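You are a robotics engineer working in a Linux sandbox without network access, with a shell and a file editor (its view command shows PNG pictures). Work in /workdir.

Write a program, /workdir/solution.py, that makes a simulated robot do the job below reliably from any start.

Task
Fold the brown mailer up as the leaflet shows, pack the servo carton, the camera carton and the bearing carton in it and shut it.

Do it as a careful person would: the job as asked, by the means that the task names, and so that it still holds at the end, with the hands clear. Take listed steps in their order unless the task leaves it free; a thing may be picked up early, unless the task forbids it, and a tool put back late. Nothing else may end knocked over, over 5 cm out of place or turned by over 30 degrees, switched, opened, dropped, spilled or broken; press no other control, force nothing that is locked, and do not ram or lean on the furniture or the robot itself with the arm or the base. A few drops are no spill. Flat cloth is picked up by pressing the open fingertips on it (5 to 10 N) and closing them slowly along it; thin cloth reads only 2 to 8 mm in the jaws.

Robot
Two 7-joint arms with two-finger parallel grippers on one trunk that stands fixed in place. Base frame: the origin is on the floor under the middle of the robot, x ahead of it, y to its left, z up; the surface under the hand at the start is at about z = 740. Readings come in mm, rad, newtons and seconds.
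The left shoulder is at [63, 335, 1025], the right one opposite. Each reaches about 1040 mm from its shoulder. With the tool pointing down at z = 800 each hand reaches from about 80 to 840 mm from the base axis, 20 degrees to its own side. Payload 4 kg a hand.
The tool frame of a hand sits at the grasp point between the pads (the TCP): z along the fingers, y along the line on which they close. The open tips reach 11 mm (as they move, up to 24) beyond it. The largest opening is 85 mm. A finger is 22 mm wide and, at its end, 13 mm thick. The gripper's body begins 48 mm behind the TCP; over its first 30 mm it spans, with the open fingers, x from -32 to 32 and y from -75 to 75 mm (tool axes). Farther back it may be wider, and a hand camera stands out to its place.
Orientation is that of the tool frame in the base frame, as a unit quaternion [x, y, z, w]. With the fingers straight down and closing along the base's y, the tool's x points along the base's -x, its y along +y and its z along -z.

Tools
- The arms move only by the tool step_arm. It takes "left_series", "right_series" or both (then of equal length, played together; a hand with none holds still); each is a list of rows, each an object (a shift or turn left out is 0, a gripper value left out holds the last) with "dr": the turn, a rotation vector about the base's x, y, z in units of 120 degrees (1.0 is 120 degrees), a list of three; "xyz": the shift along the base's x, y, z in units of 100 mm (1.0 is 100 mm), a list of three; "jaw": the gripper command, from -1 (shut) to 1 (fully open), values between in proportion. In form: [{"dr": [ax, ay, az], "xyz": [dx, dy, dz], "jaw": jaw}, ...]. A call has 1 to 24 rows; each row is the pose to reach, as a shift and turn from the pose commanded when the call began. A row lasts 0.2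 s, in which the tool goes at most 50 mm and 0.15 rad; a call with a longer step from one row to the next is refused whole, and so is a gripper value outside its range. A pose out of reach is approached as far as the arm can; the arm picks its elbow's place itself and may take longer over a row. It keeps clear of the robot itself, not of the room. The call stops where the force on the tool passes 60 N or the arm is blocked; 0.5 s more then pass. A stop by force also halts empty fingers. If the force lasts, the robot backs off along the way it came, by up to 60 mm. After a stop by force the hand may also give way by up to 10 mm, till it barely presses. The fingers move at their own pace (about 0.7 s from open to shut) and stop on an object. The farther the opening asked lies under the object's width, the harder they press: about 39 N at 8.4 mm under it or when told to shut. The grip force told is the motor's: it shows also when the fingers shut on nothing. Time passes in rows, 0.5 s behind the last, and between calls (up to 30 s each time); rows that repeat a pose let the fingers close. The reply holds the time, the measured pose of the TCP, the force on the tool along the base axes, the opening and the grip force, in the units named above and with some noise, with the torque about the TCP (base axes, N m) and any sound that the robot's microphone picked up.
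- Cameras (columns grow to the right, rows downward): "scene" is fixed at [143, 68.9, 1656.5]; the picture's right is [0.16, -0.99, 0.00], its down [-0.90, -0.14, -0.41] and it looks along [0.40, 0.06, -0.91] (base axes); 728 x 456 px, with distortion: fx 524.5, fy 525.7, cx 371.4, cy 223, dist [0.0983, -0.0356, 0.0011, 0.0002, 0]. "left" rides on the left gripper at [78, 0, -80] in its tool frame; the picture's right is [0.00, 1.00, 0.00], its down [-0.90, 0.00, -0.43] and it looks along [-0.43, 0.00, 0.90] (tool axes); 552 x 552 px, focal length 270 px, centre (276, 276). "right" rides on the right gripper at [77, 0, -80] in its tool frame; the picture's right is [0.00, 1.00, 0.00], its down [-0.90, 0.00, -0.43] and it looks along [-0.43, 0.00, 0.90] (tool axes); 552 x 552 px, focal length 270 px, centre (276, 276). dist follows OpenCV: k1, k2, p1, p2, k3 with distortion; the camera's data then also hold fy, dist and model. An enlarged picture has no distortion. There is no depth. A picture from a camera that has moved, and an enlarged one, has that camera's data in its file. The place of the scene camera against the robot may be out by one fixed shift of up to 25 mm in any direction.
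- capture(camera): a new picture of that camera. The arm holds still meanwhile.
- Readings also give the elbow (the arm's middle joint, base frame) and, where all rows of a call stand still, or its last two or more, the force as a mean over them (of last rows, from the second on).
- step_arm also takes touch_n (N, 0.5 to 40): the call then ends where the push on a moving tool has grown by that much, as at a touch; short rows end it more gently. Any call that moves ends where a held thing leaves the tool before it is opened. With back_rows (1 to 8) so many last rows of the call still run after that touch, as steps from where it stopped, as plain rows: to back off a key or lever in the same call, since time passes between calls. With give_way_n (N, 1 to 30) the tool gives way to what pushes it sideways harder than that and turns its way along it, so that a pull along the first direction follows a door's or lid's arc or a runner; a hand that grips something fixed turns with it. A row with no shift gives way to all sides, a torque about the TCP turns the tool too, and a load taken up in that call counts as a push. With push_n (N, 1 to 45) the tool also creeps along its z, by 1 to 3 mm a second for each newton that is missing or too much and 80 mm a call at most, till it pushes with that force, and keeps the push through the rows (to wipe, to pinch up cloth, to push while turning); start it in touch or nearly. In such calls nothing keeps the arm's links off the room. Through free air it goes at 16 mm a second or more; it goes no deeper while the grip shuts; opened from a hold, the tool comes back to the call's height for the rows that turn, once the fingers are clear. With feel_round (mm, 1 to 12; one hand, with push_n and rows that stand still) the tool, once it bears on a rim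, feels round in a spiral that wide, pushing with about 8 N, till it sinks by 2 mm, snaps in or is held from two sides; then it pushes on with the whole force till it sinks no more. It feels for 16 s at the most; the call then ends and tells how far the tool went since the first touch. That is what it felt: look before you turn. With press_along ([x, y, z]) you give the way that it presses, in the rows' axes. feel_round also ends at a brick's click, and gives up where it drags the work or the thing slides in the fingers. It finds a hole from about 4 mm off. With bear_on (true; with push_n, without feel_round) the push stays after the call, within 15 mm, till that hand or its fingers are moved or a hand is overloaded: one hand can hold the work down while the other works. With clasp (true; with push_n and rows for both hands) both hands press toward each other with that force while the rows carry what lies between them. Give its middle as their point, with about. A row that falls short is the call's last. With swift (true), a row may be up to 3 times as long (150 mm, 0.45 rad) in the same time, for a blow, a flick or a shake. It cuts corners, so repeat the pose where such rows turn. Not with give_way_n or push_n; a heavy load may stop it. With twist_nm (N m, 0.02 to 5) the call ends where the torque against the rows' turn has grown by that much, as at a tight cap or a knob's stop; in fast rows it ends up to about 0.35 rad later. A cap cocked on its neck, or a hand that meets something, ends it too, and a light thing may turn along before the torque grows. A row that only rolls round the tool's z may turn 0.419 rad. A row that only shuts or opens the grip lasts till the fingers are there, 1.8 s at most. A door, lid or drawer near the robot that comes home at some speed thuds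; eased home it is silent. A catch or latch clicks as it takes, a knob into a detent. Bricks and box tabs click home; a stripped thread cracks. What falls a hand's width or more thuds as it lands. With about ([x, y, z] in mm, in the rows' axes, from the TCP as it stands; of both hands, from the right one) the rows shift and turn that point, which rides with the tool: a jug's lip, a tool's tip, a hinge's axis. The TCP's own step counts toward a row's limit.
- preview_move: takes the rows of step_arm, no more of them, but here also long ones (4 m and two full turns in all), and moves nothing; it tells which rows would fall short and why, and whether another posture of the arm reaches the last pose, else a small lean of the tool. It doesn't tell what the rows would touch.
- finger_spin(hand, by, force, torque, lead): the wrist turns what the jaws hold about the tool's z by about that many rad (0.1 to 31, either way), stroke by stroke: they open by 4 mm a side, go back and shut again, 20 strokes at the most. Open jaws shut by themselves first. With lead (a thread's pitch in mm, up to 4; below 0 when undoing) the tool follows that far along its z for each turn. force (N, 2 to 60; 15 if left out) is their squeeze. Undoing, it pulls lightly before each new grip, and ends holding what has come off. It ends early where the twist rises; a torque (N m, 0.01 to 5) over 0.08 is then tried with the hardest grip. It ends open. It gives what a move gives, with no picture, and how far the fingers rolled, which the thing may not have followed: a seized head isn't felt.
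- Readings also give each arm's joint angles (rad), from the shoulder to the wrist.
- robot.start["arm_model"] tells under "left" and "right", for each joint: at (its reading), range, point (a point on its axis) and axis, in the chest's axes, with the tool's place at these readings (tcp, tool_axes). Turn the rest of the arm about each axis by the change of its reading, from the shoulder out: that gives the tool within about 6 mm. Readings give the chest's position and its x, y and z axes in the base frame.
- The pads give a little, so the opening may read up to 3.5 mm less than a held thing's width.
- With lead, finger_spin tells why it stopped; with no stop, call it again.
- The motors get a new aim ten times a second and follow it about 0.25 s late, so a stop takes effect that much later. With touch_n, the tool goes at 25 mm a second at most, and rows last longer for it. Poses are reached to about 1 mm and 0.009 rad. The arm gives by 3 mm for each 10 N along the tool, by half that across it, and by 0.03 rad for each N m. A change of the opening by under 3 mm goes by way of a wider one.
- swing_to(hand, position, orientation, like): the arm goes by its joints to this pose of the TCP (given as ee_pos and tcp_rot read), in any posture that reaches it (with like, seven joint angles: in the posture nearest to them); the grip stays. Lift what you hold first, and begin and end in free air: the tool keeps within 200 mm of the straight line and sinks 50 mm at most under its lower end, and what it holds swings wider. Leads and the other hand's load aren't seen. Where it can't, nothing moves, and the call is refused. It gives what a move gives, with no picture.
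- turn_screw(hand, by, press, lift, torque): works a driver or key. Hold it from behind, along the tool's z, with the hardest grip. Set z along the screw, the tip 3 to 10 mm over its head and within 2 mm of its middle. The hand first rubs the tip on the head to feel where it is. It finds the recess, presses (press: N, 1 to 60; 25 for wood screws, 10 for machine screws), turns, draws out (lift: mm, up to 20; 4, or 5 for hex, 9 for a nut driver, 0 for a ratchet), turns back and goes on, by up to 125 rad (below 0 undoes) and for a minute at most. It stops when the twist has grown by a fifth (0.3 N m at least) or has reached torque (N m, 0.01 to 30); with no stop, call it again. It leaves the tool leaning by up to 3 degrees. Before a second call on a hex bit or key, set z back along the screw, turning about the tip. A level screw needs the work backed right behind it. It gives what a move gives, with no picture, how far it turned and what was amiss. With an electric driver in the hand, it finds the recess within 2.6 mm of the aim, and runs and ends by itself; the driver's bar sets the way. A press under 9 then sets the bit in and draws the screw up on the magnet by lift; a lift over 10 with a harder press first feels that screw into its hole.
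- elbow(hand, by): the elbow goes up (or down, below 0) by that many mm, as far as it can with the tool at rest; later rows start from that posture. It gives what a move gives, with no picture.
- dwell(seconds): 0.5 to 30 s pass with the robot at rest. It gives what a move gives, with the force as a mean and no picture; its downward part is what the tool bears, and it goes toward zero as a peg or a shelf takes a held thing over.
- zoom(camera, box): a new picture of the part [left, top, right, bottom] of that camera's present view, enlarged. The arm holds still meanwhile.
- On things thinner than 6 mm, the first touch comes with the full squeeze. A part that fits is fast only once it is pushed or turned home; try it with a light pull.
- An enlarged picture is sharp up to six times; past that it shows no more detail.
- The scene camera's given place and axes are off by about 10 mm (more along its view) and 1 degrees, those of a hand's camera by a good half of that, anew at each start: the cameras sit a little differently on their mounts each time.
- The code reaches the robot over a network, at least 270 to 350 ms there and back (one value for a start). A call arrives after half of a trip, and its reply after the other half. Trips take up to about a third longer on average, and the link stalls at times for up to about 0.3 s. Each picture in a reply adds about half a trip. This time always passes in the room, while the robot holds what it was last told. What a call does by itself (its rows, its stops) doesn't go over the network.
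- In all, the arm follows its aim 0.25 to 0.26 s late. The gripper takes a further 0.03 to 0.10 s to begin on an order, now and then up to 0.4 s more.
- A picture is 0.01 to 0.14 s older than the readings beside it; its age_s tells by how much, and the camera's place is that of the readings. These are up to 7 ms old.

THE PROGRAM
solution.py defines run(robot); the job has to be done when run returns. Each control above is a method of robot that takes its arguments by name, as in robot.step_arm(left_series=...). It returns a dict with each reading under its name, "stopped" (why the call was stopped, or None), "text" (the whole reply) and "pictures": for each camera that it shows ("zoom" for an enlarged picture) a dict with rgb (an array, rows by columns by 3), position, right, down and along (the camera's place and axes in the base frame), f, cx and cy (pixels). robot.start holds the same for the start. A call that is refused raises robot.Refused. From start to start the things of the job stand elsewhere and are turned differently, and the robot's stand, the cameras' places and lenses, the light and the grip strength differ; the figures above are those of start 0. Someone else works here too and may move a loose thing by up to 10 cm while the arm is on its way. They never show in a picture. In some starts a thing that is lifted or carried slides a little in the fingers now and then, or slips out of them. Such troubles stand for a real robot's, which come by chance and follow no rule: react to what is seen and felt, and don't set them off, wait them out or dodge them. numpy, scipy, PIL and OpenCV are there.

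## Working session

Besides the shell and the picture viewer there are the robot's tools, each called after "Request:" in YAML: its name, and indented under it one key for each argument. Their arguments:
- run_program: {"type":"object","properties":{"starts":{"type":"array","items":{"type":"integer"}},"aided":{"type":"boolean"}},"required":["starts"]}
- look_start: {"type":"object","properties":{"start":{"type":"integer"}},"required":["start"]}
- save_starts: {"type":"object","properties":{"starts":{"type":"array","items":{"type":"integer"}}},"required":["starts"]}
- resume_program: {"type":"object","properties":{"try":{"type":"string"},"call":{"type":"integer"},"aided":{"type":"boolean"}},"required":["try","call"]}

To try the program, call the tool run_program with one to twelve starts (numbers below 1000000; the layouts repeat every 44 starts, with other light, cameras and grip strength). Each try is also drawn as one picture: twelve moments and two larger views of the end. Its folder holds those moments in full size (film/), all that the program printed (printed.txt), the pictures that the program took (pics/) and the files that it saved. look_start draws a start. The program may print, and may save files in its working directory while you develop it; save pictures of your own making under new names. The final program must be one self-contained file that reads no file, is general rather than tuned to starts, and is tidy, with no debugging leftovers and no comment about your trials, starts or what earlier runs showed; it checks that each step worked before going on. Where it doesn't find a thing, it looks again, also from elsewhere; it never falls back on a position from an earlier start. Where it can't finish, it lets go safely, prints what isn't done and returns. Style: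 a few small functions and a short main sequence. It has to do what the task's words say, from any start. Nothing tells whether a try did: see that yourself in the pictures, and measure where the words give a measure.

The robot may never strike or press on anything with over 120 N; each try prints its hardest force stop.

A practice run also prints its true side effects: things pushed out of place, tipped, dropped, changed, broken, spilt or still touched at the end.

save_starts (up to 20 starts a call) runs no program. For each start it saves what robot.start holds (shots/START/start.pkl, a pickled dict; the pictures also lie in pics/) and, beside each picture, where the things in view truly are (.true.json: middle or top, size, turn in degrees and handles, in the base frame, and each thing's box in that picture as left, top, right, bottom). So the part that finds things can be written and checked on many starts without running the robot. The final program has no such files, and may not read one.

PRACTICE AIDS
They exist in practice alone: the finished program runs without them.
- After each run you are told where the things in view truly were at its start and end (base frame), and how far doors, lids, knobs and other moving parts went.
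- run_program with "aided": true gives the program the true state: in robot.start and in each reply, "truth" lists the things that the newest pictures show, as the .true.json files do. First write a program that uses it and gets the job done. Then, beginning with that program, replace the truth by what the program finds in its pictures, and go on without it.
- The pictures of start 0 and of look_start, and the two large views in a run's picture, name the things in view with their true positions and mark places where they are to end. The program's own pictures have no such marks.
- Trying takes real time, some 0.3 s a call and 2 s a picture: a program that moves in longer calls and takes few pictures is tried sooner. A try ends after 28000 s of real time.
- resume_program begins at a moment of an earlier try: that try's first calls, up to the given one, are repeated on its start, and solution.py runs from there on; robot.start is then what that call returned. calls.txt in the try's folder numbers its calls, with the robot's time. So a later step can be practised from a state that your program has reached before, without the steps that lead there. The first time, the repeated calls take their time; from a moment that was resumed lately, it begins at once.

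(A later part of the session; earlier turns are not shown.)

```bash
cd /workdir; cat dev/src/g_fold.py; cat dev/debug.py
```

```text
# ---------------------------------------------------------------- folding

def retire(hand):
    """Takes a hand out of the other's way, to the side of the mailer."""
    hand.let_go()
    q = hand.placed(pose(-20, 220, 140, 0, 10))
    if not hand.is_at(q, 15):
        hand.travel(q)


def hold(hand, post, height, force=24):
    """Holds the mailer down with the fingertips at this pose."""
    if not np.array_equal(hand.post, post):
        hand.let_go()
        approach(hand, post, height)
        hand.work(post + shift(z=8), mm=25, sync=True)
        hand.work(post, mm=4)
        hand.bear(force)
        hand.post = post
    hand.keep_bearing()


def hold_floor(hand):
    if not hand.bearing:
        retire(hand.other)
    hold(hand, pose(-3, 15, 5, 0, 15), 130, 34)


def hold_ridge(hand):
    def astride(x, y, z):
        return pose(x, y, z, 0, 18, 90, 40)

    if not hand.bearing:
        retire(hand.other)
        retire(hand)
        hand.travel(hand.placed(astride(-25, 220, 140)))
        approach(hand, astride(-25, 105, 100))
        hand.work(astride(-25, 93, 69), mm=25)
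    hold(hand, astride(-15, 93, 61), 69, 30)


def lift_edge(hand, edge, out, length, azimuth):
    """Bends a flat panel up by pushing its free edge toward its crease and raising it along an arc."""
    def arc(angle, push):
        inward = length * (1 - cos(angle)) + push * cos(angle) - 11
        return pose(*(edge - vec(*out) * inward), (length - .3 * push) * sin(angle) - sink * cos(angle), azimuth=azimuth)

    push, sink = -7, 1.5
    approach(hand, arc(0, push), 90)
    hand.work(arc(0, push) + shift(z=7), mm=25, rest=1, sync=True)
    hand.sync()
    for _ in range(9):
        hand.work(arc(0, push), mm=3, rest=2)
        against, bearing = hand.force()[:2] @ hand.rig.mailer.along(out[0], out[1] * hand.side), hand.force()[2]
        if against > 13 and (bearing > 3 or sink == 5):
            break
        sink = min(sink + np.clip(6 - bearing, 0, 5) / 3, 5)
        if bearing > 2 or sink == 5:
            push = np.clip(push + np.clip(15 - against, 0, 7) / 1.2, 5, 22)
    hand.work(*[arc(angle, push) for angle in range(3, 61, 3)])
    hand.work(arc(60, -5), arc(30, -25))


def raise_front(rig):
    """Lifts the front wall's edge, then sweeps the wall well past upright so that it stays up."""
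    def sweep(angle):
        x = 62 + 46 * cos(angle) + sin(angle) + 15 * max(cos(angle), 0)
        return pose(-x, 45 * s, 1 + 46 * sin(angle) - cos(angle))

    hand, post = roles_for_front(rig)
    s = np.sign(post[1])
    if rig.mailer.angles['front'] < 20:
        hold(hand.other, pose(30, 20 * s, 2, azimuth=0, gap=70), 90)
        lift_edge(hand, (-112, 30 * s), (-1, 0), 61, 180)
        confirm(hand, 'front', 25, 20)
    hold(hand.other, post, 45)
    approach(hand, sweep(22) + shift(x=-8), 60)
    hand.work(sweep(22) + shift(x=-8), mm=25, sync=True)
    hand.work(*map(sweep, range(24, 143, 6)), rest=2)
    hand.work(sweep(144), sweep(152))
    rig.wait(15)
    hand.work(*map(sweep, (140, 125, 110, 95, 80, 70)))
    hand.rise(105)
    hand.work(pose(0, 45 * s, 130, gap=60))
    rig.mailer.expect({'left front ear': -8, 'right front ear': -8}, 4)
    confirm(hand, 'front', 85, 70)
    clear_hands(rig)


def go_home(hand):
    hand.travel(home(hand), max(hand.rig.mailer.rim()[:, 2].max() + 30, 110))


def clear_hands(rig):
    """Takes both hands home, the one that holds the mailer down last."""
    for hand in sorted(rig.hands, key=lambda hand: hand.bearing):
        go_home(hand)


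def carry(hand, spot):
    """Drags the mailer to this place, a quarter turn at a time: by its front wall, or by a locked side."""
    rig = hand.rig
    for _ in range(5):
        if rig.mailer.near(spot, 20, 5):
            return
        clear_hands(rig)
        way = way_between(rig.table, rig.mailer.spot, spot)
        way = [Frame(*step) for step in way if abs(step[2] - way[0, 2]) < 100]
        s = min((1, -1), key=lambda s: abs(posture(hand.side, way[len(way) // 2].at(-53, 0, 42, azimuth=90 * s))[6]))
        locked = rig.mailer.angles[f'{hand.name} outer'] > 80
        pinch = pose(-28, 84.5 * hand.side, 44, -14) if locked else pose(-53, -35 * s, 42, azimuth=90 * s)
        mirrored = pinch * (1, hand.side, 1, 1, 1, hand.side, 1)
        approach(hand, with_gap(mirrored, 45), 100)
        hand.work(with_gap(mirrored, 45), mm=25, sync=True)
        hand.work(mirrored, rest=3)
        hand.work(mirrored + shift(z=8))
        hand.move(*[step.at(*pinch + shift(z=8)) for step in way[1:]], way[-1].at(*pinch), mm=20, sync=False)
        hand.move(way[-1].at(*with_gap(pinch, 30)), rest=2)
        hand.rise(110)
        rig.mailer.spot = way[-1].spot
        look(rig, [hand.view()])
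    raise Failed('the mailer does not stay where it is put')


def raise_back(hand):
    """Lifts the tuck, pinches it and swings the lid with the back wall well past upright."""
    def arc(angle, gap=0):
        lean = -np.clip((angle - 85) / 2.2, 0, 26)
        radius = 160.2 + np.interp(angle, [0, 10, 45], [0, 2, 0])
        return pose(51 + radius * cos(angle) + 27 * sin(lean), 15, 1 + radius * sin(angle) + 27 * cos(lean),
                    lean, 0, -90, gap)

    rig, angles = hand.rig, hand.rig.mailer.angles
    first = np.clip(angles['back'] + .6 * angles['lid'], 0, 85)
    straddle = arc(first, 60) + shift(x=27 * cos(first), z=-17 * cos(first))
    if first + angles['tuck'] < 18:
        hold(hand.other, pose(5, 10, 2, gap=70), 90)
        lift_edge(hand, (266, 10), (1, 0), 54.6, 180)
        confirm(hand, 'tuck', 28, 18)
    hold(hand.other, pose(0, 190, 6.6, 0, 25, -90, 65), 90)
    approach(hand, straddle, straddle[2] + 90)
    hand.work(straddle, mm=25, sync=True)
    hand.work(arc(first, 60), mm=5)
    hand.work(arc(first), rest=3)
    hand.work(*[arc(angle) for angle in (3, 6, 9, 12, 16, *range(20, 143, 7), 144, 149) if angle > first])
    rig.wait(20)
    hand.work(*map(arc, range(132, 84, -7)))
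    hand.work(arc(86, 60), rest=2, sync=True)
    hand.rise(245)
    hand.work(pose(-10, 15, 245, azimuth=-90, gap=60))
    rig.mailer.expect({'lid': 7, 'tuck': 0, 'left wing': 0, 'right wing': 0}, 4)
    confirm(hand, 'back', 82, 72)
    clear_hands(rig)


def fold_ear(hand, wall):
    """Sweeps the ear of the front or back wall in over the floor with a leaning finger."""
    def sweep(angle, off=1):
        out, inward = vec(0, 1), vec(-s * sin(82), 0)
        x, y = ((s * 54, 92.6) + (30 * cos(angle) + off * sin(angle)) * out
                + (30 * sin(angle) - off * cos(angle)) * inward)
        return pose(x + s * 11 * np.clip(3 * cos(angle), -1, 1), y, 17, 0, 45)

    s, crease = 1 if wall == 'back' else -1, f'{hand.name} {wall} ear'
    hold_floor(hand.other)
    approach(hand, sweep(0, 19) + shift(y=50), 110)
    hand.work(sweep(0, 19) + shift(y=50, z=30), sweep(0, 19), sync=True)
    hand.lower_elbow()
    hand.work(*map(sweep, np.linspace(0, 155, 20)))
    hand.rig.wait(8)
    hand.work(*map(sweep, np.linspace(155, 90, 5)), sweep(90, 36))
    hand.work(sweep(90, 36) + shift(y=40, z=50), sync=True)
    hand.rig.mailer.expect({wall: 76}, 5)
    confirm(hand, crease, 88, 55, steady=True)


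def square_walls(hand):
    """Pushes the front and back walls upright again, as folding the ears leans them out."""
    def tip(x, y, z):
        return pose(x, y, z, 0, 45)

    hold_floor(hand.other)
    approach(hand, tip(-88, 72, 90))
    hand.work(tip(-88, 72, 40), sync=True)
    hand.work(tip(-61, 72, 40), mm=6, rest=1)
    hand.work(tip(-88, 72, 40), tip(-88, 170, 70), tip(125, 190, 110), tip(125, 112, 110), sync=True)
    hand.work(tip(54, 112, 110), mm=10, rest=1, sync=True)
    hand.work(tip(100, 112, 110), tip(100, 190, 110), mm=15, sync=True)
    hand.rig.mailer.expect({'front': 86}, 3)
    retire(hand)
    confirm(hand, 'back', 82, 72)


def raise_side(hand):
    """Lifts the side's inner wall, pinches it and pulls the outer wall up by it."""
    def arc(angle, gap=0):
        ridge = (angle + 90) / 2
        return pose(-10, 87.2 + 60.6 * cos(angle) + 5.4 * cos(ridge), 29 + 58.6 * sin(angle) + 5.4 * sin(ridge),
                    gap=gap)

    hold_floor(hand.other)
    if hand.rig.mailer.angles[f'{hand.name} inner'] < 18:
        lift_edge(hand, (-24, 212), (0, 1), 61.5, -90)
        confirm(hand, f'{hand.name} inner', 25, 18)
    approach(hand, pose(-10, 181, 11, gap=70), 70)
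    hand.work(pose(-10, 181, 11, gap=70), mm=25, sync=True)
    hand.work(arc(0, 70), mm=5)
    hand.work(arc(0), rest=3)
    hand.work(*map(arc, range(5, 91, 5)), rest=2)
    hand.work(arc(75), arc(60), arc(60, 50), rest=2)
    hand.rise(140)
    retire(hand)
    confirm(hand, f'{hand.name} outer', 42, 30)


def roll_side(hand):
    """Pushes the side upright, and rolls the inner wall over the ears with one finger while
    the other backs the outer wall."""
    def fork(out, z, lean, gap=0):
        return pose(-8, 87.2 + out + gap / 2 * cos(lean), z - gap / 2 * sin(lean), 0, lean, gap=gap)

    def rolled(angle):
        lean, behind = np.interp(angle, [60, 90, 135, 170], [40, 30, 15, 0]), np.interp(angle, [40, 60], [11.3, 0])
        out = -5.4 * sin(angle / 2) - 35 * sin(angle) + cos(angle) + behind * cos(lean)
        z = 61.6 + 5.4 * cos(angle / 2) + 35 * cos(angle) + sin(angle) - behind * sin(lean)
        room = np.interp(angle, [90, 135], [9, 1.5])
        return fork(out, z, lean, np.interp(angle, [15, 55], [0, 1]) * (room - out) / cos(lean))

    approach(hand, fork(135, 50, 40), 150)
    hand.work(fork(135, 50, 40), sync=True)
    hand.work(*[fork(10 + 101 * cos(angle), 101 * sin(angle) - 7, 40) for angle in range(35, 91, 5)], rest=1)
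    hand.lower_elbow()
    hand.work(*map(rolled, np.linspace(4, 180, 48)), rest=1)
    hand.work(with_gap(rolled(180), 0), rest=3)
    hand.lower_elbow()


def lock_side(hand):
    """Rolls the side in, then presses its ridge down and squeezes it till the tab clicks into the floor."""
    def astride(x, z, lean, gap):
        return pose(x, 88.2 - gap / 2, z, lean, gap=gap)

    rig, clicks = hand.rig, hand.rig.clicks
    hold_floor(hand.other)
    roll_side(hand)
    hand.work(astride(-8, 28, 0, 16), astride(33, 32, -37, 16), astride(33, 22, -37, 12), rest=2)
    z = 14
    for force in (16, 22, 28):
        hand.work(astride(33, z, -37, 12), mm=2, rest=2)
        while hand.force()[2] < force and z > -2:
            z -= 3
            hand.work(astride(33, z, -37, 12), mm=2, rest=2)
        hand.work(astride(33, z, -37, 0) + shift(y=-3.7), rest=3)
        hand.work(astride(33, z, -37, 14), rest=3)
        rig.wait(1)
        if rig.clicks > clicks:
            break
    hand.work(astride(33, 30, -37, 20), astride(-8, 90, 0, 30))
    retire(hand)
    locked = {'front ear': 90, 'back ear': 90, 'outer': 90, 'ridge': 85, 'inner': 95}
    locked = {f'{hand.name} {name}': angle for name, angle in locked.items()} | {'front': 86, 'back': 85}
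    rig.mailer.expect(locked, 1)
    confirm(hand, f'{hand.name} outer', 90, 82)
    rig.mailer.expect(locked, .8)


# ---------------------------------------------------------------- shutting

def look_from_behind(hand):
    hold_ridge(hand.other)
    if not hand.is_at(hand.placed(LOOKOUT)):
        hand.travel(hand.placed(LOOKOUT + shift(y=90)))
    approach(hand, LOOKOUT)


def fold_tuck(hand):
    """Pinches the tuck of the upright lid from the side and turns it forward about its crease."""
    def pinch(angle, gap=0, y=58):
        return pose(58 - 26 * sin(angle), y, 161 + 26 * cos(angle), 0, 90, 90 - angle, gap)

    hold_ridge(hand.other)
    approach(hand, OVERLOOK)
    hand.travel(hand.placed(pinch(0, 80, 150)), 240)
    hand.work(pinch(0, 80), mm=25, sync=True)
    hand.work(pinch(0), rest=3)
    hand.work(*map(pinch, range(4, 113, 6)), rest=1)
    hand.work(*map(pinch, range(104, 51, -6)))
    hand.work(pinch(56, 36), rest=2)
    hand.work(pinch(56, 36, 150), mm=25)
    hand.travel(hand.placed(OVERLOOK))
    confirm(hand, 'tuck', 52, 25)


def fold_wing(hand):
    """Bends a wing of the upright lid forward with one finger while the other backs the lid."""
    def fork(rear, out, gap):
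        return pose(rear - gap / 2, 83.2 + out, 105, 0, 60, -90, gap)

    def push(angle):
        pad = (np.interp(angle, [20, 45, 100, 130], (48, 45, 53, 57)) - 38 * sin(angle)
               + np.interp(angle, [75, 100, 130], [11.3, 0, -3]))
        gap = np.interp(angle, [20, 60], [0, 1]) * (np.interp(angle, [100, 140], [69, 58]) - pad)
        return fork(pad + gap, 38 * cos(angle) + sin(angle), gap)

    look_from_behind(hand)
    hand.travel(hand.placed(fork(105, 70, 0)))
    hand.work(fork(105, 38, 0), sync=True)
    hand.work(*map(push, np.linspace(0, 166, 41)), rest=1)
    hand.rig.wait(.5)
    hand.work(*map(push, np.linspace(158, 74, 10)), fork(77, 80, 50))
    hand.work(LOOKOUT + shift(y=70), sync=True)
    hand.travel(hand.placed(LOOKOUT))
    confirm(hand, f'{hand.name} wing', 90, 75, steady=True)


def shut(hand):
    """Tips the lid forward, guides the tuck in behind the front wall and presses the lid down."""
    def on_lid(slope, along, lean, gap, off=1, tilt=8):
        x = 55 - along * cos(slope) + off * sin(slope) - gap / 2 * cos(lean)
        z = 61.6 + along * sin(slope) + off * cos(slope) + gap / 2 * sin(lean) + 11 * sin(tilt)
        return pose(x, 15, z, lean, tilt, -90, gap)

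    def behind(slope, off=1):
        return on_lid(slope, 88, 0, 0, off + 11.3 * sin(slope), np.interp(slope, [45, 80], [8, 22]))

    rig = hand.rig
    look_from_behind(hand)
    rig.station = None
    hand.work(behind(96, 17), mm=25)
    hand.work(*map(behind, np.linspace(96, 43, 14)), on_lid(37, 99, 0, 0), rest=1)
    hand.work(on_lid(43, 89, 0, 46), rest=3)
    hand.work(on_lid(43, 70, -12, 36), mm=3, rest=1)
    hand.work(*[on_lid(slope, 70, slope - 55, 36) for slope in range(41, 22, -2)], rest=1)
    hand.work(on_lid(22, 70, -10, 50), on_lid(20, 70, 0, 60), mm=4, rest=1)
    hand.work(*[on_lid(slope, 70, 0, 60) for slope in np.linspace(20, -3, 9)], rest=2)
    rig.wait(5)
    hand.travel(hand.placed(pose(-82, 30, 50, azimuth=-90)), 110)
    hand.work(pose(-61, 30, 50, azimuth=-90), mm=4, rest=2)
    hand.work(pose(-82, 30, 50, azimuth=-90))
    hand.travel(hand.placed(LOOKOUT))
    rig.mailer.expect({'front': 90, 'back': 88, 'tuck': 88}, 1.5)
    confirm(hand, 'lid', 92, 85)
    clear_hands(rig)


# ================================================================ DEBUG
import pickle, base64, zlib, time
np.set_printoptions(precision=1, suppress=True, linewidth=200)
class D: n = 0; truth = {}; cur = []; rig = None; states = {}
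def log(*a):
    with open('log.txt', 'a') as f: print('#%d' % D.n, *a, file=f)
_call = Rig.call
def call(self, tool, **kw):
    D.n += 1
    r = _call(self, tool, **kw)
    for t in r.get('truth') or []: D.truth[t['name']] = t | {'n': D.n}
    if r.get('stopped') and 'held thing' not in r['stopped']: log('STOP', r['stopped'][:100], *[local(h) for h in self.hands])
    elif r.get('stopped'): log('held-stop')
    if 'left_ee_pos' in r and tool != 'capture':
        with open('trace.pk', 'ab') as f: pickle.dump((D.n, tool, kw, {k: r[k] for k in r if k.startswith(('left_', 'right_', 'stopped'))}), f)
        with open('joints.txt', 'a') as f: print('#%d' % D.n, tool[:5], *['%s %s e%d' % (local(h), np.degrees(h.reading('joint angles')).round().astype(int), h.reading('elbow')[2] - 1025) for h in self.hands], sep=' | ', file=f)
    for l in r['text'].split('\n'):
        if 'heard' in l: log('HEARD', l[:100])
    return r
Rig.call = call
def local(h):
    m = h.rig.mailer; q = h.measured(); return '%s F%s' % (place([(*(q[:2] - m.spot[:2]), q[2])], (0, 0, -m.spot[2]))[0].round().astype(int), h.force().round().astype(int))
def tname(c):
    c = {'front': 'front wall', 'back': 'back wall', 'tuck': 'tuck flap'}.get(c, c)
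    return 'brown mailer ' + c.replace('wing', 'lid wing').replace('outer', 'outer wall').replace('inner', 'inner wall').replace('ridge', 'wall top')
def short(c): return ''.join(w[0] for w in c.split()).upper() + ('' if ' ' in c else c[1])
def tspot():
    t = D.truth.get('brown mailer')
    return None if t is None else vec(*t['centre'][:2], wrap(t['yaw'] + 90))
def angles(rig):
    out = []
    for c in CREASES:
        t = D.truth.get(tname(c)); e = rig.mailer.angles[c]
        if t and D.n - t['n'] < 4 and (abs(t['now']) > 2.5 or abs(e) > 2.5): out.append('%s %.0f/%.0f' % (short(c), t['now'], e))
    return ' '.join(out)
_fit = fit
def fit(views, mailer, *a):
    q = _fit(views, mailer, *a); t = tspot()
    log('  fit', len(views), 'm %.2f d %.1f' % q, mailer.spot, '' if t is None else 'err %s %s' % (wrap(mailer.spot - t), '' if D.n - D.truth['brown mailer']['n'] < 3 else 'old'))
    return q
_confirm = confirm
def confirm(hand, crease, *a, **k):
    try: _confirm(hand, crease, *a, **k)
    finally: log(' confirm', crease, '%.0f' % hand.rig.mailer.angles[crease], '|', angles(hand.rig))
_find = find_carton
def find_carton(views, mailer, name, within):
    c = _find(views, mailer, name, within); t = D.truth.get(name + ' carton')
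    log('  carton', name, c and c.spot, 'err', c and t and np.r_[c.spot[:2] - t['centre'][:2], wrap(c.spot[2] - t['yaw'], 90 if name == 'camera' else 180)],
        t and tspot() is not None and ('in', place([(*(t['centre'][:2] - tspot()[:2]), t['centre'][2] - 740)], (0, 0, -tspot()[2]))[0], t.get('tilt')))
    return c
def state(rig):
    return dict(cams={k: (c.error, c.cast) for k, c in rig.cameras.items()}, m=(rig.mailer.spot, dict(rig.mailer.angles), dict(rig.mailer.expected)),
                cartons={k: c.spot for k, c in rig.cartons.items()}, table=rig.table and dict(vars(rig.table)),
                station=rig.station, hands=[(h.bearing, h.post, h.aim) for h in rig.hands])
def restore(rig, s):
    for k, (e, c) in s['cams'].items(): rig.cameras[k].error, rig.cameras[k].cast = e, c
    rig.mailer.spot, rig.mailer.angles, rig.mailer.expected = s['m']
    rig.cartons = {k: Frame(*v) for k, v in s['cartons'].items()}
    rig.table = Table.__new__(Table); vars(rig.table).update(s['table'])
    rig.station = s.get('station')
    for h, v in zip(rig.hands, s['hands']): h.bearing, h.post, h.aim = v
_steps = list_steps
def list_steps(rig):
    D.rig = rig; steps = _steps(rig); D.steps = steps
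    if RESUME: D.n = RESUME[0]; restore(rig, pickle.loads(zlib.decompress(base64.b64decode(RESUME[1]))))
    D.k = FIRST
    return steps[FIRST:LAST]
_attempt = attempt
def attempt(rig, step, arguments, *a):
    log('STEP', D.k, step.__name__, *[getattr(a, 'name', a) for a in arguments if a is not rig], 't=%.0f' % rig.reply['clock'], time.strftime('%H:%M:%S'))
    if D.k: open('state%02d.pk' % D.k, 'wb').write(zlib.compress(pickle.dumps((D.n, state(rig)))))
    D.k += 1
    _attempt(rig, step, arguments, *a)
    if step is survey: log('places', rig.table.back_place, rig.table.sides_place, *[c.error for c in rig.cameras.values()])
_back = back_off
def back_off(rig):
    import sys
    log('FAILED', str(sys.exc_info()[1])[:150], *[local(h) for h in rig.hands], *[np.degrees(h.reading('joint angles')).round() for h in rig.hands])
    D.fails = getattr(D, 'fails', 0) + 1
    if D.fails > MAXFAIL:
        rig.view('scene'); log('angles', angles(rig)); raise StopIteration
    _back(rig)
_run = run
def run(robot):
    try: _run(robot)
    except StopIteration: print('debug stop')
    log('END t=%.0f' % D.rig.reply['clock'], time.strftime('%H:%M:%S'))
```

```bash
cd /workdir; dev/mk 0: fail=4; cp -r dev/src dev/src_060
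```

```text
1534 lines 18:10
```

Request:
run_program:
  starts: [29,43,22,42,15,24]
  aided: true

```text
start 29: the program ran to its end; ended at 1155 s after 505 calls; force stops 0; side effects: none; picture: runs/060_start29/film.png
truly, at the start (base frame, mm): brown mailer middle [532.0, 154.0, 741.0], turned -168.0 degrees; servo carton middle [631.0, -133.0, 750.0], turned -45.0 degrees; brown mailer inside top [533.0, 150.0, 742.0], turned -168.0 degrees; camera carton middle [621.0, -231.0, 748.0], turned 53.0 degrees; bearing carton middle [714.0, -181.0, 748.0], turned 63.0 degrees; brown mailer front wall middle [515.0, 234.0, 741.0], turned to 0.0 degrees (shut 90.0, open 0.0); brown mailer right front ear middle [411.0, 211.0, 741.0], turned to -0.0 degrees (shut 90.0, open 0.0); brown mailer tuck flap middle [581.0, -79.0, 741.0], turned to -0.0 degrees (shut 90.0, open 0.0); brown mailer right outer wall middle [417.0, 130.0, 741.0], turned to -0.0 degrees (shut 90.0, open 0.0); brown mailer left front ear middle [620.0, 255.0, 741.0], turned to -0.0 degrees (shut 90.0, open 0.0); brown mailer right wall top middle [385.0, 123.0, 741.0], turned to -0.0 degrees (shut 90.0, open 0.0); brown mailer right lid wing middle [468.0, -25.0, 741.0], turned to 0.0 degrees (shut 90.0, open 0.0); brown mailer left outer wall middle [647.0, 179.0, 741.0], turned to -0.0 degrees (shut 90.0, open 0.0); pin cap middle [510.0, 418.0, 752.0], turned 90.0 degrees; brown mailer back wall middle [549.0, 74.0, 741.0], turned to -0.0 degrees (shut 90.0, open 0.0); pin cap middle [445.0, 418.0, 752.0], turned 90.0 degrees
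truly, at the end (base frame, mm): brown mailer middle [468.0, 143.0, 741.0], turned -79.0 degrees; servo carton middle [561.0, -164.0, 750.0], turned 4.0 degrees; brown mailer inside top [472.0, 144.0, 742.0], turned -79.0 degrees; camera carton middle [500.0, 102.0, 750.0], turned 101.0 degrees; bearing carton middle [717.0, -184.0, 748.0], turned 61.0 degrees; claw link middle [445.0, 495.0, 757.0], turned -90.0 degrees; brown mailer right lid wing middle [540.0, 56.0, 852.0], turned to 6.6 degrees (shut 90.0, open 0.0); pin cap middle [445.0, 418.0, 752.0], turned 90.0 degrees; brown mailer right wall top middle [485.0, 60.0, 802.0], turned to 85.3 degrees (shut 90.0, open 0.0); brown mailer tuck flap middle [520.0, 154.0, 928.0], turned to -3.9 degrees (shut 90.0, open 0.0); gear arm middle [510.0, 495.0, 757.0], turned -90.0 degrees; brown mailer left lid wing middle [503.0, 252.0, 852.0], turned to 0.1 degrees (shut 90.0, open 0.0); brown mailer right front ear middle [455.0, 55.0, 771.0], turned to 89.4 degrees (shut 90.0, open 0.0); pin cap middle [510.0, 418.0, 752.0], turned 90.0 degrees; brown mailer right outer wall middle [486.0, 58.0, 772.0], turned to 89.5 degrees (shut 90.0, open 0.0); brown mailer right inner wall middle [485.0, 64.0, 773.0], turned to 94.0 degrees (shut 90.0, open 0.0)
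truly, parts that move: brown mailer front wall turns from 90 (shut) to 0 (open) degrees: 0 at the start, 0 to 147.4 on the way, 87.2 at the end; brown mailer right front ear turns from 90 (shut) to 0 (open) degrees: -0 at the start, -21.3 to 144.5 on the way, 89.4 at the end; brown mailer tuck flap turns from 90 (shut) to 0 (open) degrees: -0 at the start, -42.9 to 88.6 on the way, -3.9 at the end; brown mailer right outer wall turns from 90 (shut) to 0 (open) degrees: -0 at the start, -2.4 to 90.6 on the way, 89.5 at the end; brown mailer left front ear turns from 90 (shut) to 0 (open) degrees: -0 at the start, -20.9 to 149.1 on the way, 89.4 at the end; brown mailer right wall top turns from 90 (shut) to 0 (open) degrees: -0 at the start, -2.8 to 86.4 on the way, 85.3 at the end; brown mailer right lid wing turns from 90 (shut) to 0 (open) degrees: 0 at the start, 0 to 21 on the way, 6.6 at the end; brown mailer left outer wall turns from 90 (shut) to 0 (open) degrees: -0 at the start, -0 to 90.6 on the way, 89.5 at the end
put_in: swing_to was refused: it found no way there; nothing moved
put_in: swing_to was refused: it found no way there; nothing moved
put_in: swing_to was refused: it found no way there; nothing moved
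put_in: swing_to was refused: it found no way there; nothing moved
Not done: put_in, slide_aside, put_in, fold_wing, fold_tuck, fold_wing, shut

start 43: the program ran to its end; ended at 1102 s after 550 calls; force stops 2, the hardest at 60 N; side effects: spares mailer is still touched; picture: runs/060_start43/film.png
truly, at the start (base frame, mm): brown mailer middle [438.0, 196.0, 741.0], turned -77.0 degrees; servo carton middle [563.0, -21.0, 750.0], turned -115.0 degrees; brown mailer inside top [442.0, 197.0, 742.0], turned -77.0 degrees; camera carton middle [697.0, 122.0, 748.0], turned -16.0 degrees; bearing carton middle [671.0, 11.0, 748.0], turned -73.0 degrees; brown mailer left back ear middle [492.0, 318.0, 741.0], turned to 0.0 degrees (shut 90.0, open 0.0); brown mailer left inner wall middle [396.0, 374.0, 741.0], turned to -0.0 degrees (shut 90.0, open 0.0); brown mailer left wall top middle [404.0, 342.0, 741.0], turned to -0.0 degrees (shut 90.0, open 0.0); brown mailer left lid wing middle [573.0, 330.0, 741.0], turned to 0.0 degrees (shut 90.0, open 0.0); brown mailer right inner wall middle [481.0, 18.0, 741.0], turned to -0.0 degrees (shut 90.0, open 0.0); brown mailer left outer wall middle [411.0, 310.0, 741.0], turned to -0.0 degrees (shut 90.0, open 0.0); brown mailer right wall top middle [473.0, 49.0, 741.0], turned to -0.0 degrees (shut 90.0, open 0.0); blue plug middle [628.0, -235.0, 745.0], turned -90.0 degrees; blue lead middle [521.0, -265.0, 742.0]; pin cap middle [510.0, 568.0, 752.0], turned 90.0 degrees; pin cap middle [445.0, 568.0, 752.0], turned 90.0 degrees
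truly, at the end (base frame, mm): brown mailer middle [496.0, 199.0, 741.0], turned -81.0 degrees; servo carton middle [375.0, -56.0, 750.0], turned -64.0 degrees; brown mailer inside top [500.0, 200.0, 742.0], turned -81.0 degrees; camera carton middle [691.0, -70.0, 748.0], turned 7.0 degrees; brown mailer front wall middle [443.0, 191.0, 771.0], turned to 86.9 degrees (shut 90.0, open 0.0); brown mailer back wall middle [552.0, 208.0, 771.0], turned to 79.7 degrees (shut 90.0, open 0.0); brown mailer right front ear middle [478.0, 111.0, 771.0], turned to 88.7 degrees (shut 90.0, open 0.0); brown mailer right back ear middle [543.0, 120.0, 773.0], turned to 87.2 degrees (shut 90.0, open 0.0); brown mailer right outer wall middle [512.0, 91.0, 762.0], turned to 41.7 degrees (shut 90.0, open 0.0); brown mailer left front ear middle [453.0, 279.0, 771.0], turned to 86.9 degrees (shut 90.0, open 0.0); brown mailer left back ear middle [517.0, 287.0, 773.0], turned to 90.3 degrees (shut 90.0, open 0.0); brown mailer lid middle [560.0, 209.0, 851.0], turned to 7.2 degrees (shut 90.0, open 0.0); brown mailer right wall top middle [516.0, 66.0, 784.0], turned to 0.8 degrees (shut 90.0, open 0.0); brown mailer left inner wall middle [481.0, 296.0, 802.0], turned to 71.7 degrees (shut 90.0, open 0.0); brown mailer left outer wall middle [479.0, 305.0, 765.0], turned to 49.8 degrees (shut 90.0, open 0.0); brown mailer right inner wall middle [518.0, 53.0, 813.0], turned to 24.7 degrees (shut 90.0, open 0.0)
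truly, parts that move: brown mailer left back ear turns from 90 (shut) to 0 (open) degrees: 0 at the start, -0.5 to 152.4 on the way, 90.3 at the end; brown mailer left inner wall turns from 90 (shut) to 0 (open) degrees: -0 at the start, -0.1 to 126.5 on the way, 71.7 at the end; brown mailer left wall top turns from 90 (shut) to 0 (open) degrees: -0 at the start, -3.3 to 71.5 on the way, 40.8 at the end; brown mailer left lid wing turns from 90 (shut) to 0 (open) degrees: 0 at the start, 0 to 1.4 on the way, 0.9 at the end; brown mailer right inner wall turns from 90 (shut) to 0 (open) degrees: -0 at the start, -0 to 72.1 on the way, 24.7 at the end; brown mailer left outer wall turns from 90 (shut) to 0 (open) degrees: -0 at the start, -0 to 90.7 on the way, 49.8 at the end; brown mailer right wall top turns from 90 (shut) to 0 (open) degrees: -0 at the start, -3.3 to 12.3 on the way, 0.8 at the end; brown mailer right outer wall turns from 90 (shut) to 0 (open) degrees: -0 at the start, -0.1 to 90.2 on the way, 41.7 at the end
raise_back: the tuck crease stands at 13 degrees
lock_side: the left outer crease stands at 53 degrees
lock_side: the left outer crease stands at 51 degrees
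lock_side: the left outer crease stands at 50 degrees
lock_side: the left outer crease stands at 51 degrees
debug stop

start 22: the program ran to its end; ended at 1303 s after 597 calls; force stops 1, the hardest at 60 N; side effects: none; picture: runs/060_start22/film.png
truly, at the start (base frame, mm): brown mailer middle [537.0, 191.0, 741.0], turned -138.0 degrees; servo carton middle [454.0, -123.0, 750.0], turned 54.0 degrees; brown mailer inside top [539.0, 188.0, 742.0], turned -138.0 degrees; camera carton middle [741.0, -168.0, 748.0], turned 144.0 degrees; bearing carton middle [658.0, -143.0, 748.0], turned 157.0 degrees; brown mailer front wall middle [483.0, 252.0, 741.0], turned to 0.0 degrees (shut 90.0, open 0.0); brown mailer left front ear middle [563.0, 321.0, 741.0], turned to -0.0 degrees (shut 90.0, open 0.0); brown mailer right front ear middle [404.0, 180.0, 741.0], turned to -0.0 degrees (shut 90.0, open 0.0); pin cap middle [510.0, 418.0, 752.0], turned 90.0 degrees; pin cap middle [445.0, 418.0, 752.0], turned 90.0 degrees; brown mailer left outer wall middle [625.0, 269.0, 741.0], turned to -0.0 degrees (shut 90.0, open 0.0); brown mailer right outer wall middle [449.0, 113.0, 741.0], turned to -0.0 degrees (shut 90.0, open 0.0); brown mailer back wall middle [591.0, 130.0, 741.0], turned to -0.0 degrees (shut 90.0, open 0.0); brown mailer left wall top middle [649.0, 291.0, 741.0], turned to -0.0 degrees (shut 90.0, open 0.0); brown mailer right wall top middle [424.0, 91.0, 741.0], turned to -0.0 degrees (shut 90.0, open 0.0); brown mailer left back ear middle [669.0, 202.0, 741.0], turned to 0.0 degrees (shut 90.0, open 0.0)
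truly, at the end (base frame, mm): brown mailer middle [473.0, 143.0, 741.0], turned -79.0 degrees; servo carton middle [476.0, 147.0, 753.0], turned -168.0 degrees; camera carton middle [504.0, 105.0, 750.0], turned -168.0 degrees; claw link middle [445.0, 495.0, 757.0], turned -90.0 degrees; pin cap middle [445.0, 418.0, 752.0], turned 90.0 degrees; brown mailer right wall top middle [490.0, 60.0, 802.0], turned to 82.5 degrees (shut 90.0, open 0.0); gear arm middle [510.0, 495.0, 757.0], turned -90.0 degrees; brown mailer right front ear middle [462.0, 55.0, 770.0], turned to 89.5 degrees (shut 90.0, open 0.0); pin cap middle [510.0, 418.0, 752.0], turned 90.0 degrees; brown mailer right outer wall middle [490.0, 58.0, 772.0], turned to 89.6 degrees (shut 90.0, open 0.0); brown mailer right lid wing middle [490.0, 69.0, 777.0], turned to 92.1 degrees (shut 90.0, open 0.0); brown mailer right inner wall middle [489.0, 64.0, 773.0], turned to 96.7 degrees (shut 90.0, open 0.0); brown mailer left wall top middle [456.0, 226.0, 802.0], turned to 83.0 degrees (shut 90.0, open 0.0); parts board middle [560.0, 470.0, 747.0], turned -90.0 degrees; brown mailer lid middle [474.0, 144.0, 800.0], turned to 92.5 degrees (shut 90.0, open 0.0); brown mailer front wall middle [423.0, 133.0, 771.0], turned to 90.7 degrees (shut 90.0, open 0.0)
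truly, parts that move: brown mailer front wall turns from 90 (shut) to 0 (open) degrees: 0 at the start, 0 to 145.4 on the way, 90.7 at the end; brown mailer left front ear turns from 90 (shut) to 0 (open) degrees: -0 at the start, -14.6 to 148.4 on the way, 91.1 at the end; brown mailer right front ear turns from 90 (shut) to 0 (open) degrees: -0 at the start, -14.6 to 146.1 on the way, 89.5 at the end; brown mailer left outer wall turns from 90 (shut) to 0 (open) degrees: -0 at the start, -0 to 90.6 on the way, 89.6 at the end; brown mailer right outer wall turns from 90 (shut) to 0 (open) degrees: -0 at the start, -0.7 to 90.6 on the way, 89.6 at the end; brown mailer back wall turns from 90 (shut) to 0 (open) degrees: -0 at the start, -0 to 91.3 on the way, 89.8 at the end; brown mailer left wall top turns from 90 (shut) to 0 (open) degrees: -0 at the start, -2.9 to 85.2 on the way, 83 at the end; brown mailer right wall top turns from 90 (shut) to 0 (open) degrees: -0 at the start, -2.9 to 87.7 on the way, 82.5 at the end
raise_back: the back crease stands at 10 degrees
The mailer is folded, packed and shut.

start 42: the program ran to its end; ended at 1181 s after 557 calls; force stops 0; side effects: none; picture: runs/060_start42/film.png
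truly, at the start (base frame, mm): brown mailer middle [404.0, 188.0, 741.0], turned -149.0 degrees; servo carton middle [348.0, -33.0, 750.0], turned -175.0 degrees; brown mailer inside top [406.0, 185.0, 742.0], turned -149.0 degrees; camera carton middle [495.0, -200.0, 748.0], turned 40.0 degrees; bearing carton middle [624.0, -99.0, 748.0], turned -43.0 degrees; blue plug middle [529.0, -335.0, 745.0], turned -90.0 degrees; brown mailer left front ear middle [454.0, 311.0, 741.0], turned to -0.0 degrees (shut 90.0, open 0.0); brown mailer tuck flap middle [527.0, -16.0, 741.0], turned to -0.0 degrees (shut 90.0, open 0.0); brown mailer left outer wall middle [505.0, 249.0, 741.0], turned to -0.0 degrees (shut 90.0, open 0.0); brown mailer left wall top middle [533.0, 266.0, 741.0], turned to -0.0 degrees (shut 90.0, open 0.0); brown mailer front wall middle [362.0, 258.0, 741.0], turned to 0.0 degrees (shut 90.0, open 0.0); brown mailer left inner wall middle [561.0, 282.0, 741.0], turned to -0.0 degrees (shut 90.0, open 0.0); blue lead middle [421.0, -365.0, 742.0]; blue plug middle [529.0, -395.0, 745.0], turned -90.0 degrees; brown mailer right lid wing middle [402.0, -2.0, 741.0], turned to 0.0 degrees (shut 90.0, open 0.0); brown mailer left back ear middle [537.0, 174.0, 741.0], turned to 0.0 degrees (shut 90.0, open 0.0)
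truly, at the end (base frame, mm): brown mailer middle [471.0, 144.0, 741.0], turned -79.0 degrees; servo carton middle [475.0, 149.0, 753.0], turned -169.0 degrees; camera carton middle [504.0, 104.0, 750.0], turned 12.0 degrees; pin cap middle [345.0, 468.0, 752.0], turned 90.0 degrees; pin cap middle [410.0, 468.0, 752.0], turned 90.0 degrees; claw link middle [345.0, 545.0, 757.0], turned -90.0 degrees; gear arm middle [410.0, 545.0, 757.0], turned -90.0 degrees; brown mailer right wall top middle [488.0, 61.0, 802.0], turned to 85.2 degrees (shut 90.0, open 0.0); parts board middle [460.0, 520.0, 747.0], turned -90.0 degrees; brown mailer right front ear middle [460.0, 56.0, 769.0], turned to 89.5 degrees (shut 90.0, open 0.0); gear cover middle [538.0, 478.0, 756.0], turned -90.0 degrees; brown mailer right outer wall middle [489.0, 59.0, 772.0], turned to 89.6 degrees (shut 90.0, open 0.0); brown mailer right lid wing middle [489.0, 71.0, 778.0], turned to 94.2 degrees (shut 90.0, open 0.0); brown mailer right inner wall middle [487.0, 65.0, 773.0], turned to 94.1 degrees (shut 90.0, open 0.0); right claw finger middle [532.0, 562.0, 764.0], turned -90.0 degrees; brown mailer left wall top middle [455.0, 227.0, 802.0], turned to 81.9 degrees (shut 90.0, open 0.0)
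truly, parts that move: brown mailer left front ear turns from 90 (shut) to 0 (open) degrees: -0 at the start, -24 to 153 on the way, 90.1 at the end; brown mailer tuck flap turns from 90 (shut) to 0 (open) degrees: -0 at the start, -38 to 117.9 on the way, 86.9 at the end; brown mailer left outer wall turns from 90 (shut) to 0 (open) degrees: -0 at the start, -0 to 90.6 on the way, 89.6 at the end; brown mailer left wall top turns from 90 (shut) to 0 (open) degrees: -0 at the start, -3.1 to 85.6 on the way, 81.9 at the end; brown mailer front wall turns from 90 (shut) to 0 (open) degrees: 0 at the start, 0 to 148.5 on the way, 91.2 at the end; brown mailer left inner wall turns from 90 (shut) to 0 (open) degrees: -0 at the start, -0.1 to 126.2 on the way, 97.3 at the end; brown mailer right lid wing turns from 90 (shut) to 0 (open) degrees: 0 at the start, 0 to 171.1 on the way, 94.2 at the end; brown mailer left back ear turns from 90 (shut) to 0 (open) degrees: 0 at the start, -0.9 to 150.6 on the way, 90 at the end
The mailer is folded, packed and shut.

start 15: the program ran to its end; ended at 369 s after 178 calls; force stops 0; side effects: none; picture: runs/060_start15/film.png
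truly, at the start (base frame, mm): brown mailer middle [545.0, 145.0, 741.0], turned -24.0 degrees; servo carton middle [550.0, -118.0, 750.0], turned -84.0 degrees; brown mailer inside top [546.0, 149.0, 742.0], turned -24.0 degrees; camera carton middle [618.0, -88.0, 748.0], turned -5.0 degrees; bearing carton middle [673.0, -157.0, 748.0], turned -165.0 degrees; brown mailer left back ear middle [480.0, 262.0, 741.0], turned to 0.0 degrees (shut 90.0, open 0.0); brown mailer left outer wall middle [437.0, 194.0, 741.0], turned to -0.0 degrees (shut 90.0, open 0.0); brown mailer back wall middle [578.0, 220.0, 741.0], turned to -0.0 degrees (shut 90.0, open 0.0); brown mailer left wall top middle [407.0, 207.0, 741.0], turned to -0.0 degrees (shut 90.0, open 0.0); brown mailer left lid wing middle [521.0, 334.0, 741.0], turned to 0.0 degrees (shut 90.0, open 0.0); brown mailer left inner wall middle [378.0, 221.0, 741.0], turned to -0.0 degrees (shut 90.0, open 0.0); brown mailer left front ear middle [414.0, 117.0, 741.0], turned to -0.0 degrees (shut 90.0, open 0.0); brown mailer lid middle [611.0, 293.0, 741.0], turned to -0.0 degrees (shut 90.0, open 0.0); blue plug middle [578.0, -335.0, 745.0], turned -90.0 degrees; brown mailer front wall middle [511.0, 71.0, 741.0], turned to 0.0 degrees (shut 90.0, open 0.0); blue lead middle [471.0, -365.0, 742.0]
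truly, at the end (base frame, mm): brown mailer middle [548.0, 149.0, 741.0], turned -23.0 degrees; brown mailer inside top [550.0, 152.0, 743.0], turned -23.0 degrees; camera carton middle [680.0, -61.0, 748.0], turned 9.0 degrees; brown mailer left front ear middle [423.0, 125.0, 763.0], turned to 0.0 degrees (shut 90.0, open 0.0); brown mailer left outer wall middle [440.0, 194.0, 741.0], turned to 0.1 degrees (shut 90.0, open 0.0); brown mailer front wall middle [521.0, 84.0, 764.0], turned to 49.7 degrees (shut 90.0, open 0.0); brown mailer left wall top middle [409.0, 207.0, 741.0], turned to -0.4 degrees (shut 90.0, open 0.0); brown mailer left inner wall middle [379.0, 219.0, 741.0], turned to 0.6 degrees (shut 90.0, open 0.0); brown mailer left back ear middle [480.0, 263.0, 741.0], turned to 0.0 degrees (shut 90.0, open 0.0); brown mailer back wall middle [579.0, 224.0, 741.0], turned to -0.0 degrees (shut 90.0, open 0.0); brown mailer right front ear middle [620.0, 43.0, 763.0], turned to 0.0 degrees (shut 90.0, open 0.0); brown mailer right outer wall middle [657.0, 104.0, 741.0], turned to 0.1 degrees (shut 90.0, open 0.0); brown mailer left lid wing middle [518.0, 337.0, 741.0], turned to 0.4 degrees (shut 90.0, open 0.0); brown mailer lid middle [610.0, 298.0, 741.0], turned to 0.0 degrees (shut 90.0, open 0.0); brown mailer right back ear middle [677.0, 182.0, 741.0], turned to 0.2 degrees (shut 90.0, open 0.0); brown mailer right wall top middle [687.0, 91.0, 741.0], turned to -0.0 degrees (shut 90.0, open 0.0)
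truly, parts that move: brown mailer left back ear turns from 90 (shut) to 0 (open) degrees: 0 at the start, 0 to 0 on the way, 0 at the end; brown mailer left outer wall turns from 90 (shut) to 0 (open) degrees: -0 at the start, -1.3 to 0.1 on the way, 0.1 at the end; brown mailer back wall turns from 90 (shut) to 0 (open) degrees: -0 at the start, -0.7 to -0 on the way, -0 at the end; brown mailer left wall top turns from 90 (shut) to 0 (open) degrees: -0 at the start, -0.7 to 1 on the way, -0.4 at the end; brown mailer left lid wing turns from 90 (shut) to 0 (open) degrees: 0 at the start, 0 to 0.4 on the way, 0.4 at the end; brown mailer left inner wall turns from 90 (shut) to 0 (open) degrees: -0 at the start, -0 to 1.2 on the way, 0.6 at the end; brown mailer left front ear turns from 90 (shut) to 0 (open) degrees: -0 at the start, -0 to -0 on the way, 0 at the end; brown mailer lid turns from 90 (shut) to 0 (open) degrees: -0 at the start, -0 to -0 on the way, 0 at the end
raise_front: the front crease stands at 56 degrees
move_on: the mailer is not seen
raise_back: the mailer is not seen
raise_back: the mailer is not seen
raise_back: the mailer is not seen
debug stop

start 24: the program ran to its end; ended at 1272 s after 577 calls; force stops 1, the hardest at 60 N; side effects: none; picture: runs/060_start24/film.png
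truly, at the start (base frame, mm): brown mailer middle [450.0, 177.0, 741.0], turned -29.0 degrees; servo carton middle [425.0, -64.0, 750.0], turned -123.0 degrees; brown mailer inside top [452.0, 180.0, 742.0], turned -29.0 degrees; camera carton middle [518.0, -21.0, 748.0], turned 20.0 degrees; bearing carton middle [596.0, -4.0, 748.0], turned 157.0 degrees; brown mailer tuck flap middle [566.0, 385.0, 741.0], turned to -0.0 degrees (shut 90.0, open 0.0); brown mailer lid middle [529.0, 318.0, 741.0], turned to -0.0 degrees (shut 90.0, open 0.0); gear cover middle [538.0, 478.0, 756.0], turned -90.0 degrees; brown mailer right lid wing middle [616.0, 270.0, 741.0], turned to 0.0 degrees (shut 90.0, open 0.0); brown mailer left lid wing middle [442.0, 367.0, 741.0], turned to 0.0 degrees (shut 90.0, open 0.0); brown mailer back wall middle [490.0, 248.0, 741.0], turned to -0.0 degrees (shut 90.0, open 0.0); brown mailer right back ear middle [582.0, 195.0, 741.0], turned to 0.0 degrees (shut 90.0, open 0.0); pin cap middle [410.0, 468.0, 752.0], turned 90.0 degrees; leaflet middle [799.0, 230.0, 873.0], turned -99.0 degrees; brown mailer left back ear middle [396.0, 299.0, 741.0], turned to 0.0 degrees (shut 90.0, open 0.0); right claw finger middle [532.0, 562.0, 764.0], turned -90.0 degrees
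truly, at the end (base frame, mm): brown mailer middle [473.0, 144.0, 741.0], turned -78.0 degrees; servo carton middle [475.0, 149.0, 753.0], turned -167.0 degrees; camera carton middle [504.0, 106.0, 750.0], turned 12.0 degrees; pin cap middle [345.0, 468.0, 752.0], turned 90.0 degrees; pin cap middle [410.0, 468.0, 752.0], turned 90.0 degrees; claw link middle [345.0, 545.0, 757.0], turned -90.0 degrees; gear arm middle [410.0, 545.0, 757.0], turned -90.0 degrees; brown mailer right wall top middle [491.0, 61.0, 802.0], turned to 82.3 degrees (shut 90.0, open 0.0); parts board middle [460.0, 520.0, 747.0], turned -90.0 degrees; brown mailer right front ear middle [462.0, 55.0, 770.0], turned to 89.4 degrees (shut 90.0, open 0.0); gear cover middle [538.0, 478.0, 756.0], turned -90.0 degrees; brown mailer right lid wing middle [490.0, 69.0, 777.0], turned to 89.9 degrees (shut 90.0, open 0.0); brown mailer right outer wall middle [491.0, 59.0, 772.0], turned to 89.6 degrees (shut 90.0, open 0.0); brown mailer right inner wall middle [490.0, 65.0, 773.0], turned to 97.0 degrees (shut 90.0, open 0.0); right claw finger middle [532.0, 562.0, 764.0], turned -90.0 degrees; brown mailer left wall top middle [455.0, 227.0, 802.0], turned to 83.9 degrees (shut 90.0, open 0.0)
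truly, parts that move: brown mailer tuck flap turns from 90 (shut) to 0 (open) degrees: -0 at the start, -38.2 to 115.4 on the way, 88.4 at the end; brown mailer lid turns from 90 (shut) to 0 (open) degrees: -0 at the start, -1.8 to 91.3 on the way, 91.2 at the end; brown mailer right lid wing turns from 90 (shut) to 0 (open) degrees: 0 at the start, 0 to 166 on the way, 89.9 at the end; brown mailer left lid wing turns from 90 (shut) to 0 (open) degrees: 0 at the start, 0 to 162.8 on the way, 90 at the end; brown mailer back wall turns from 90 (shut) to 0 (open) degrees: -0 at the start, -0.2 to 91.3 on the way, 91.2 at the end; brown mailer right back ear turns from 90 (shut) to 0 (open) degrees: 0 at the start, -6.4 to 144.8 on the way, 89.5 at the end; brown mailer left back ear turns from 90 (shut) to 0 (open) degrees: 0 at the start, -1.2 to 145.1 on the way, 91.1 at the end; brown mailer right front ear turns from 90 (shut) to 0 (open) degrees: -0 at the start, -13.3 to 151.5 on the way, 89.4 at the end
make_room: the servo carton is not in the fingers
The mailer is folded, packed and shut.
```

```bash
cd /workdir; W=200 dev/lg 060 'FAILED|STOP|confirm|HEARD|STEP' | grep -E 'start|FAILED|STOP' | head -80; cat dev/lg
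```

```text
== 060_start15
#101 FAILED the front crease stands at 56 degrees [  0 179   1] F[-4  2 25] [-73 -46 119] F[-1  0  0] [-26.  69. -77. 125.  79.  67. 109.] [  17.   80. -100.   52.   88.  104.  175.]
#147 FAILED the mailer is not seen [-31 334 280] F[0 0 0] [-53 -36 111] F[0 1 1] [ -76.   54. -112.  102.   49.  101.  143.] [ 21.  61. -73.  81.  58.  80.   1.]
#157 FAILED the mailer is not seen [-31 334 280] F[ 0  0 -1] [  4 -11  90] F[-1 -2  0] [ -76.   54. -113.  102.   49.  100.  143.] [ 23.  73. -83.  68.  72.  90.  95.]
#167 FAILED the mailer is not seen [-31 334 279] F[ 1 -1  0] [  5 -10  91] F[0 1 0] [ -76.   54. -112.  102.   49.  100.  143.] [ 23.  73. -83.  67.  72.  90.  96.]
#177 FAILED the mailer is not seen [-31 334 280] F[ 0 -1  0] [  5 -10  89] F[0 0 0] [ -76.   54. -112.  101.   49.  101.  144.] [ 23.  73. -83.  67.  72.  90.  96.]
== 060_start22
#131 STOP stopped in row 3 (right hand): the force on the tool passed its limit at 60 N (the readings are from [274  13  -2] F[0 0 0] [ 6 -9  3] F[ 0 -1  1]
#163 FAILED the back crease stands at 10 degrees [ -5  15 245] F[-1  0  0] [   2 -186    5] F[-2 -1 24] [-23.  44. -92.  98.  44.  86.  11.] [-21.  80. -80. 111.  80.  52.   9.]
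== 060_start24
#55 FAILED the servo carton is not in the fingers [217 210 279] F[0 0 0] [-289  -59   53] F[0 0 1] [ -77.   51. -110.  102.   48.   98.  145.] [ -9.  68. -89. 125.  81.  77.  87.]
#283 STOP stopped in row 4 (left hand): the force on the tool passed its limit at 60 N (the readings are from  [-2 14  2] F[-1  1  4] [  -8 -113   92] F[ 0 -1  1]
== 060_start29
#405 FAILED swing_to was refused: it found no way there; nothing moved [-23 218 141] F[0 0 0] [ 172 -364   45] F[-1  0 -1] [-64.  57. -95. 116.  53.  71. 119.] [ -18.   75.  -74.   63.   64.   70. -15
#433 FAILED swing_to was refused: it found no way there; nothing moved [-21 218 144] F[0 0 0] [ 175 -367   44] F[ 0 -1  0] [-64.  58. -96. 116.  53.  72. 119.] [ -17.   75.  -73.   62.   63.   70. -15
#461 FAILED swing_to was refused: it found no way there; nothing moved [-19 222 138] F[0 0 0] [ 173 -368   47] F[0 0 0] [-64.  60. -97. 116.  55.  74. 118.] [ -17.   75.  -74.   62.   63.   70. -159.]
#489 FAILED swing_to was refused: it found no way there; nothing moved [-19 220 143] F[0 1 0] [ 178 -367   45] F[ 0 -1  0] [-64.  60. -98. 115.  55.  75. 118.] [ -17.   75.  -73.   62.   64.   70. -15
== 060_start42
== 060_start43
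#110 STOP stopped in row 3 (right hand): the force on the tool passed its limit at 60 N (the readings are from [-117   32   -4] F[0 0 1] [ 39 -16   2] F[1 0 5]
#173 STOP stopped in row 3 (right hand): the force on the tool passed its limit at 60 N (the readings are from [272  16   0] F[ 0 -1  1] [ 4 -7  2] F[0 0 4]
#178 FAILED the tuck crease stands at 13 degrees [295   6  27] F[1 1 0] [10 -7 -2] F[-3 -3 22] [-16.  78. -74.  51.  71.  86. 131.] [ 31.  82. -78.  58.  77.  84. 109.]
#401 FAILED the left outer crease stands at 53 degrees [-22 220 140] F[0 1 0] [ -3 -13   2] F[-1 -3 32] [-66.  59. -91. 106.  53.  75. 135.] [ 17.  85. -85.  66.  79.  72. 106.]
#450 FAILED the left outer crease stands at 51 degrees [-21 219 140] F[0 0 1] [ -3 -10   2] F[-4 -6 35] [-66.  60. -91. 106.  54.  76. 135.] [ 17.  84. -84.  65.  78.  72. 106.]
#501 FAILED the left outer crease stands at 50 degrees [-21 218 140] F[1 1 0] [ -2 -11   2] F[-3 -4 36] [-67.  59. -91. 106.  53.  75. 135.] [ 17.  84. -83.  65.  77.  71. 107.]
#549 FAILED the left outer crease stands at 51 degrees [-20 218 140] F[-1  0  0] [ -2 -10   2] F[-2 -5 34] [-67.  59. -91. 106.  53.  75. 134.] [ 18.  83. -82.  65.  76.  70. 108.]
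#!/bin/bash
# lg RUNPREFIX [regex]
for d in $(ls -d /workdir/runs/$1* | sort -V); do echo "== $(basename $d)"; cut -c1-${W:-190} $d/log.txt | grep -E "${2:-.}"; done; date +%H:%M
```

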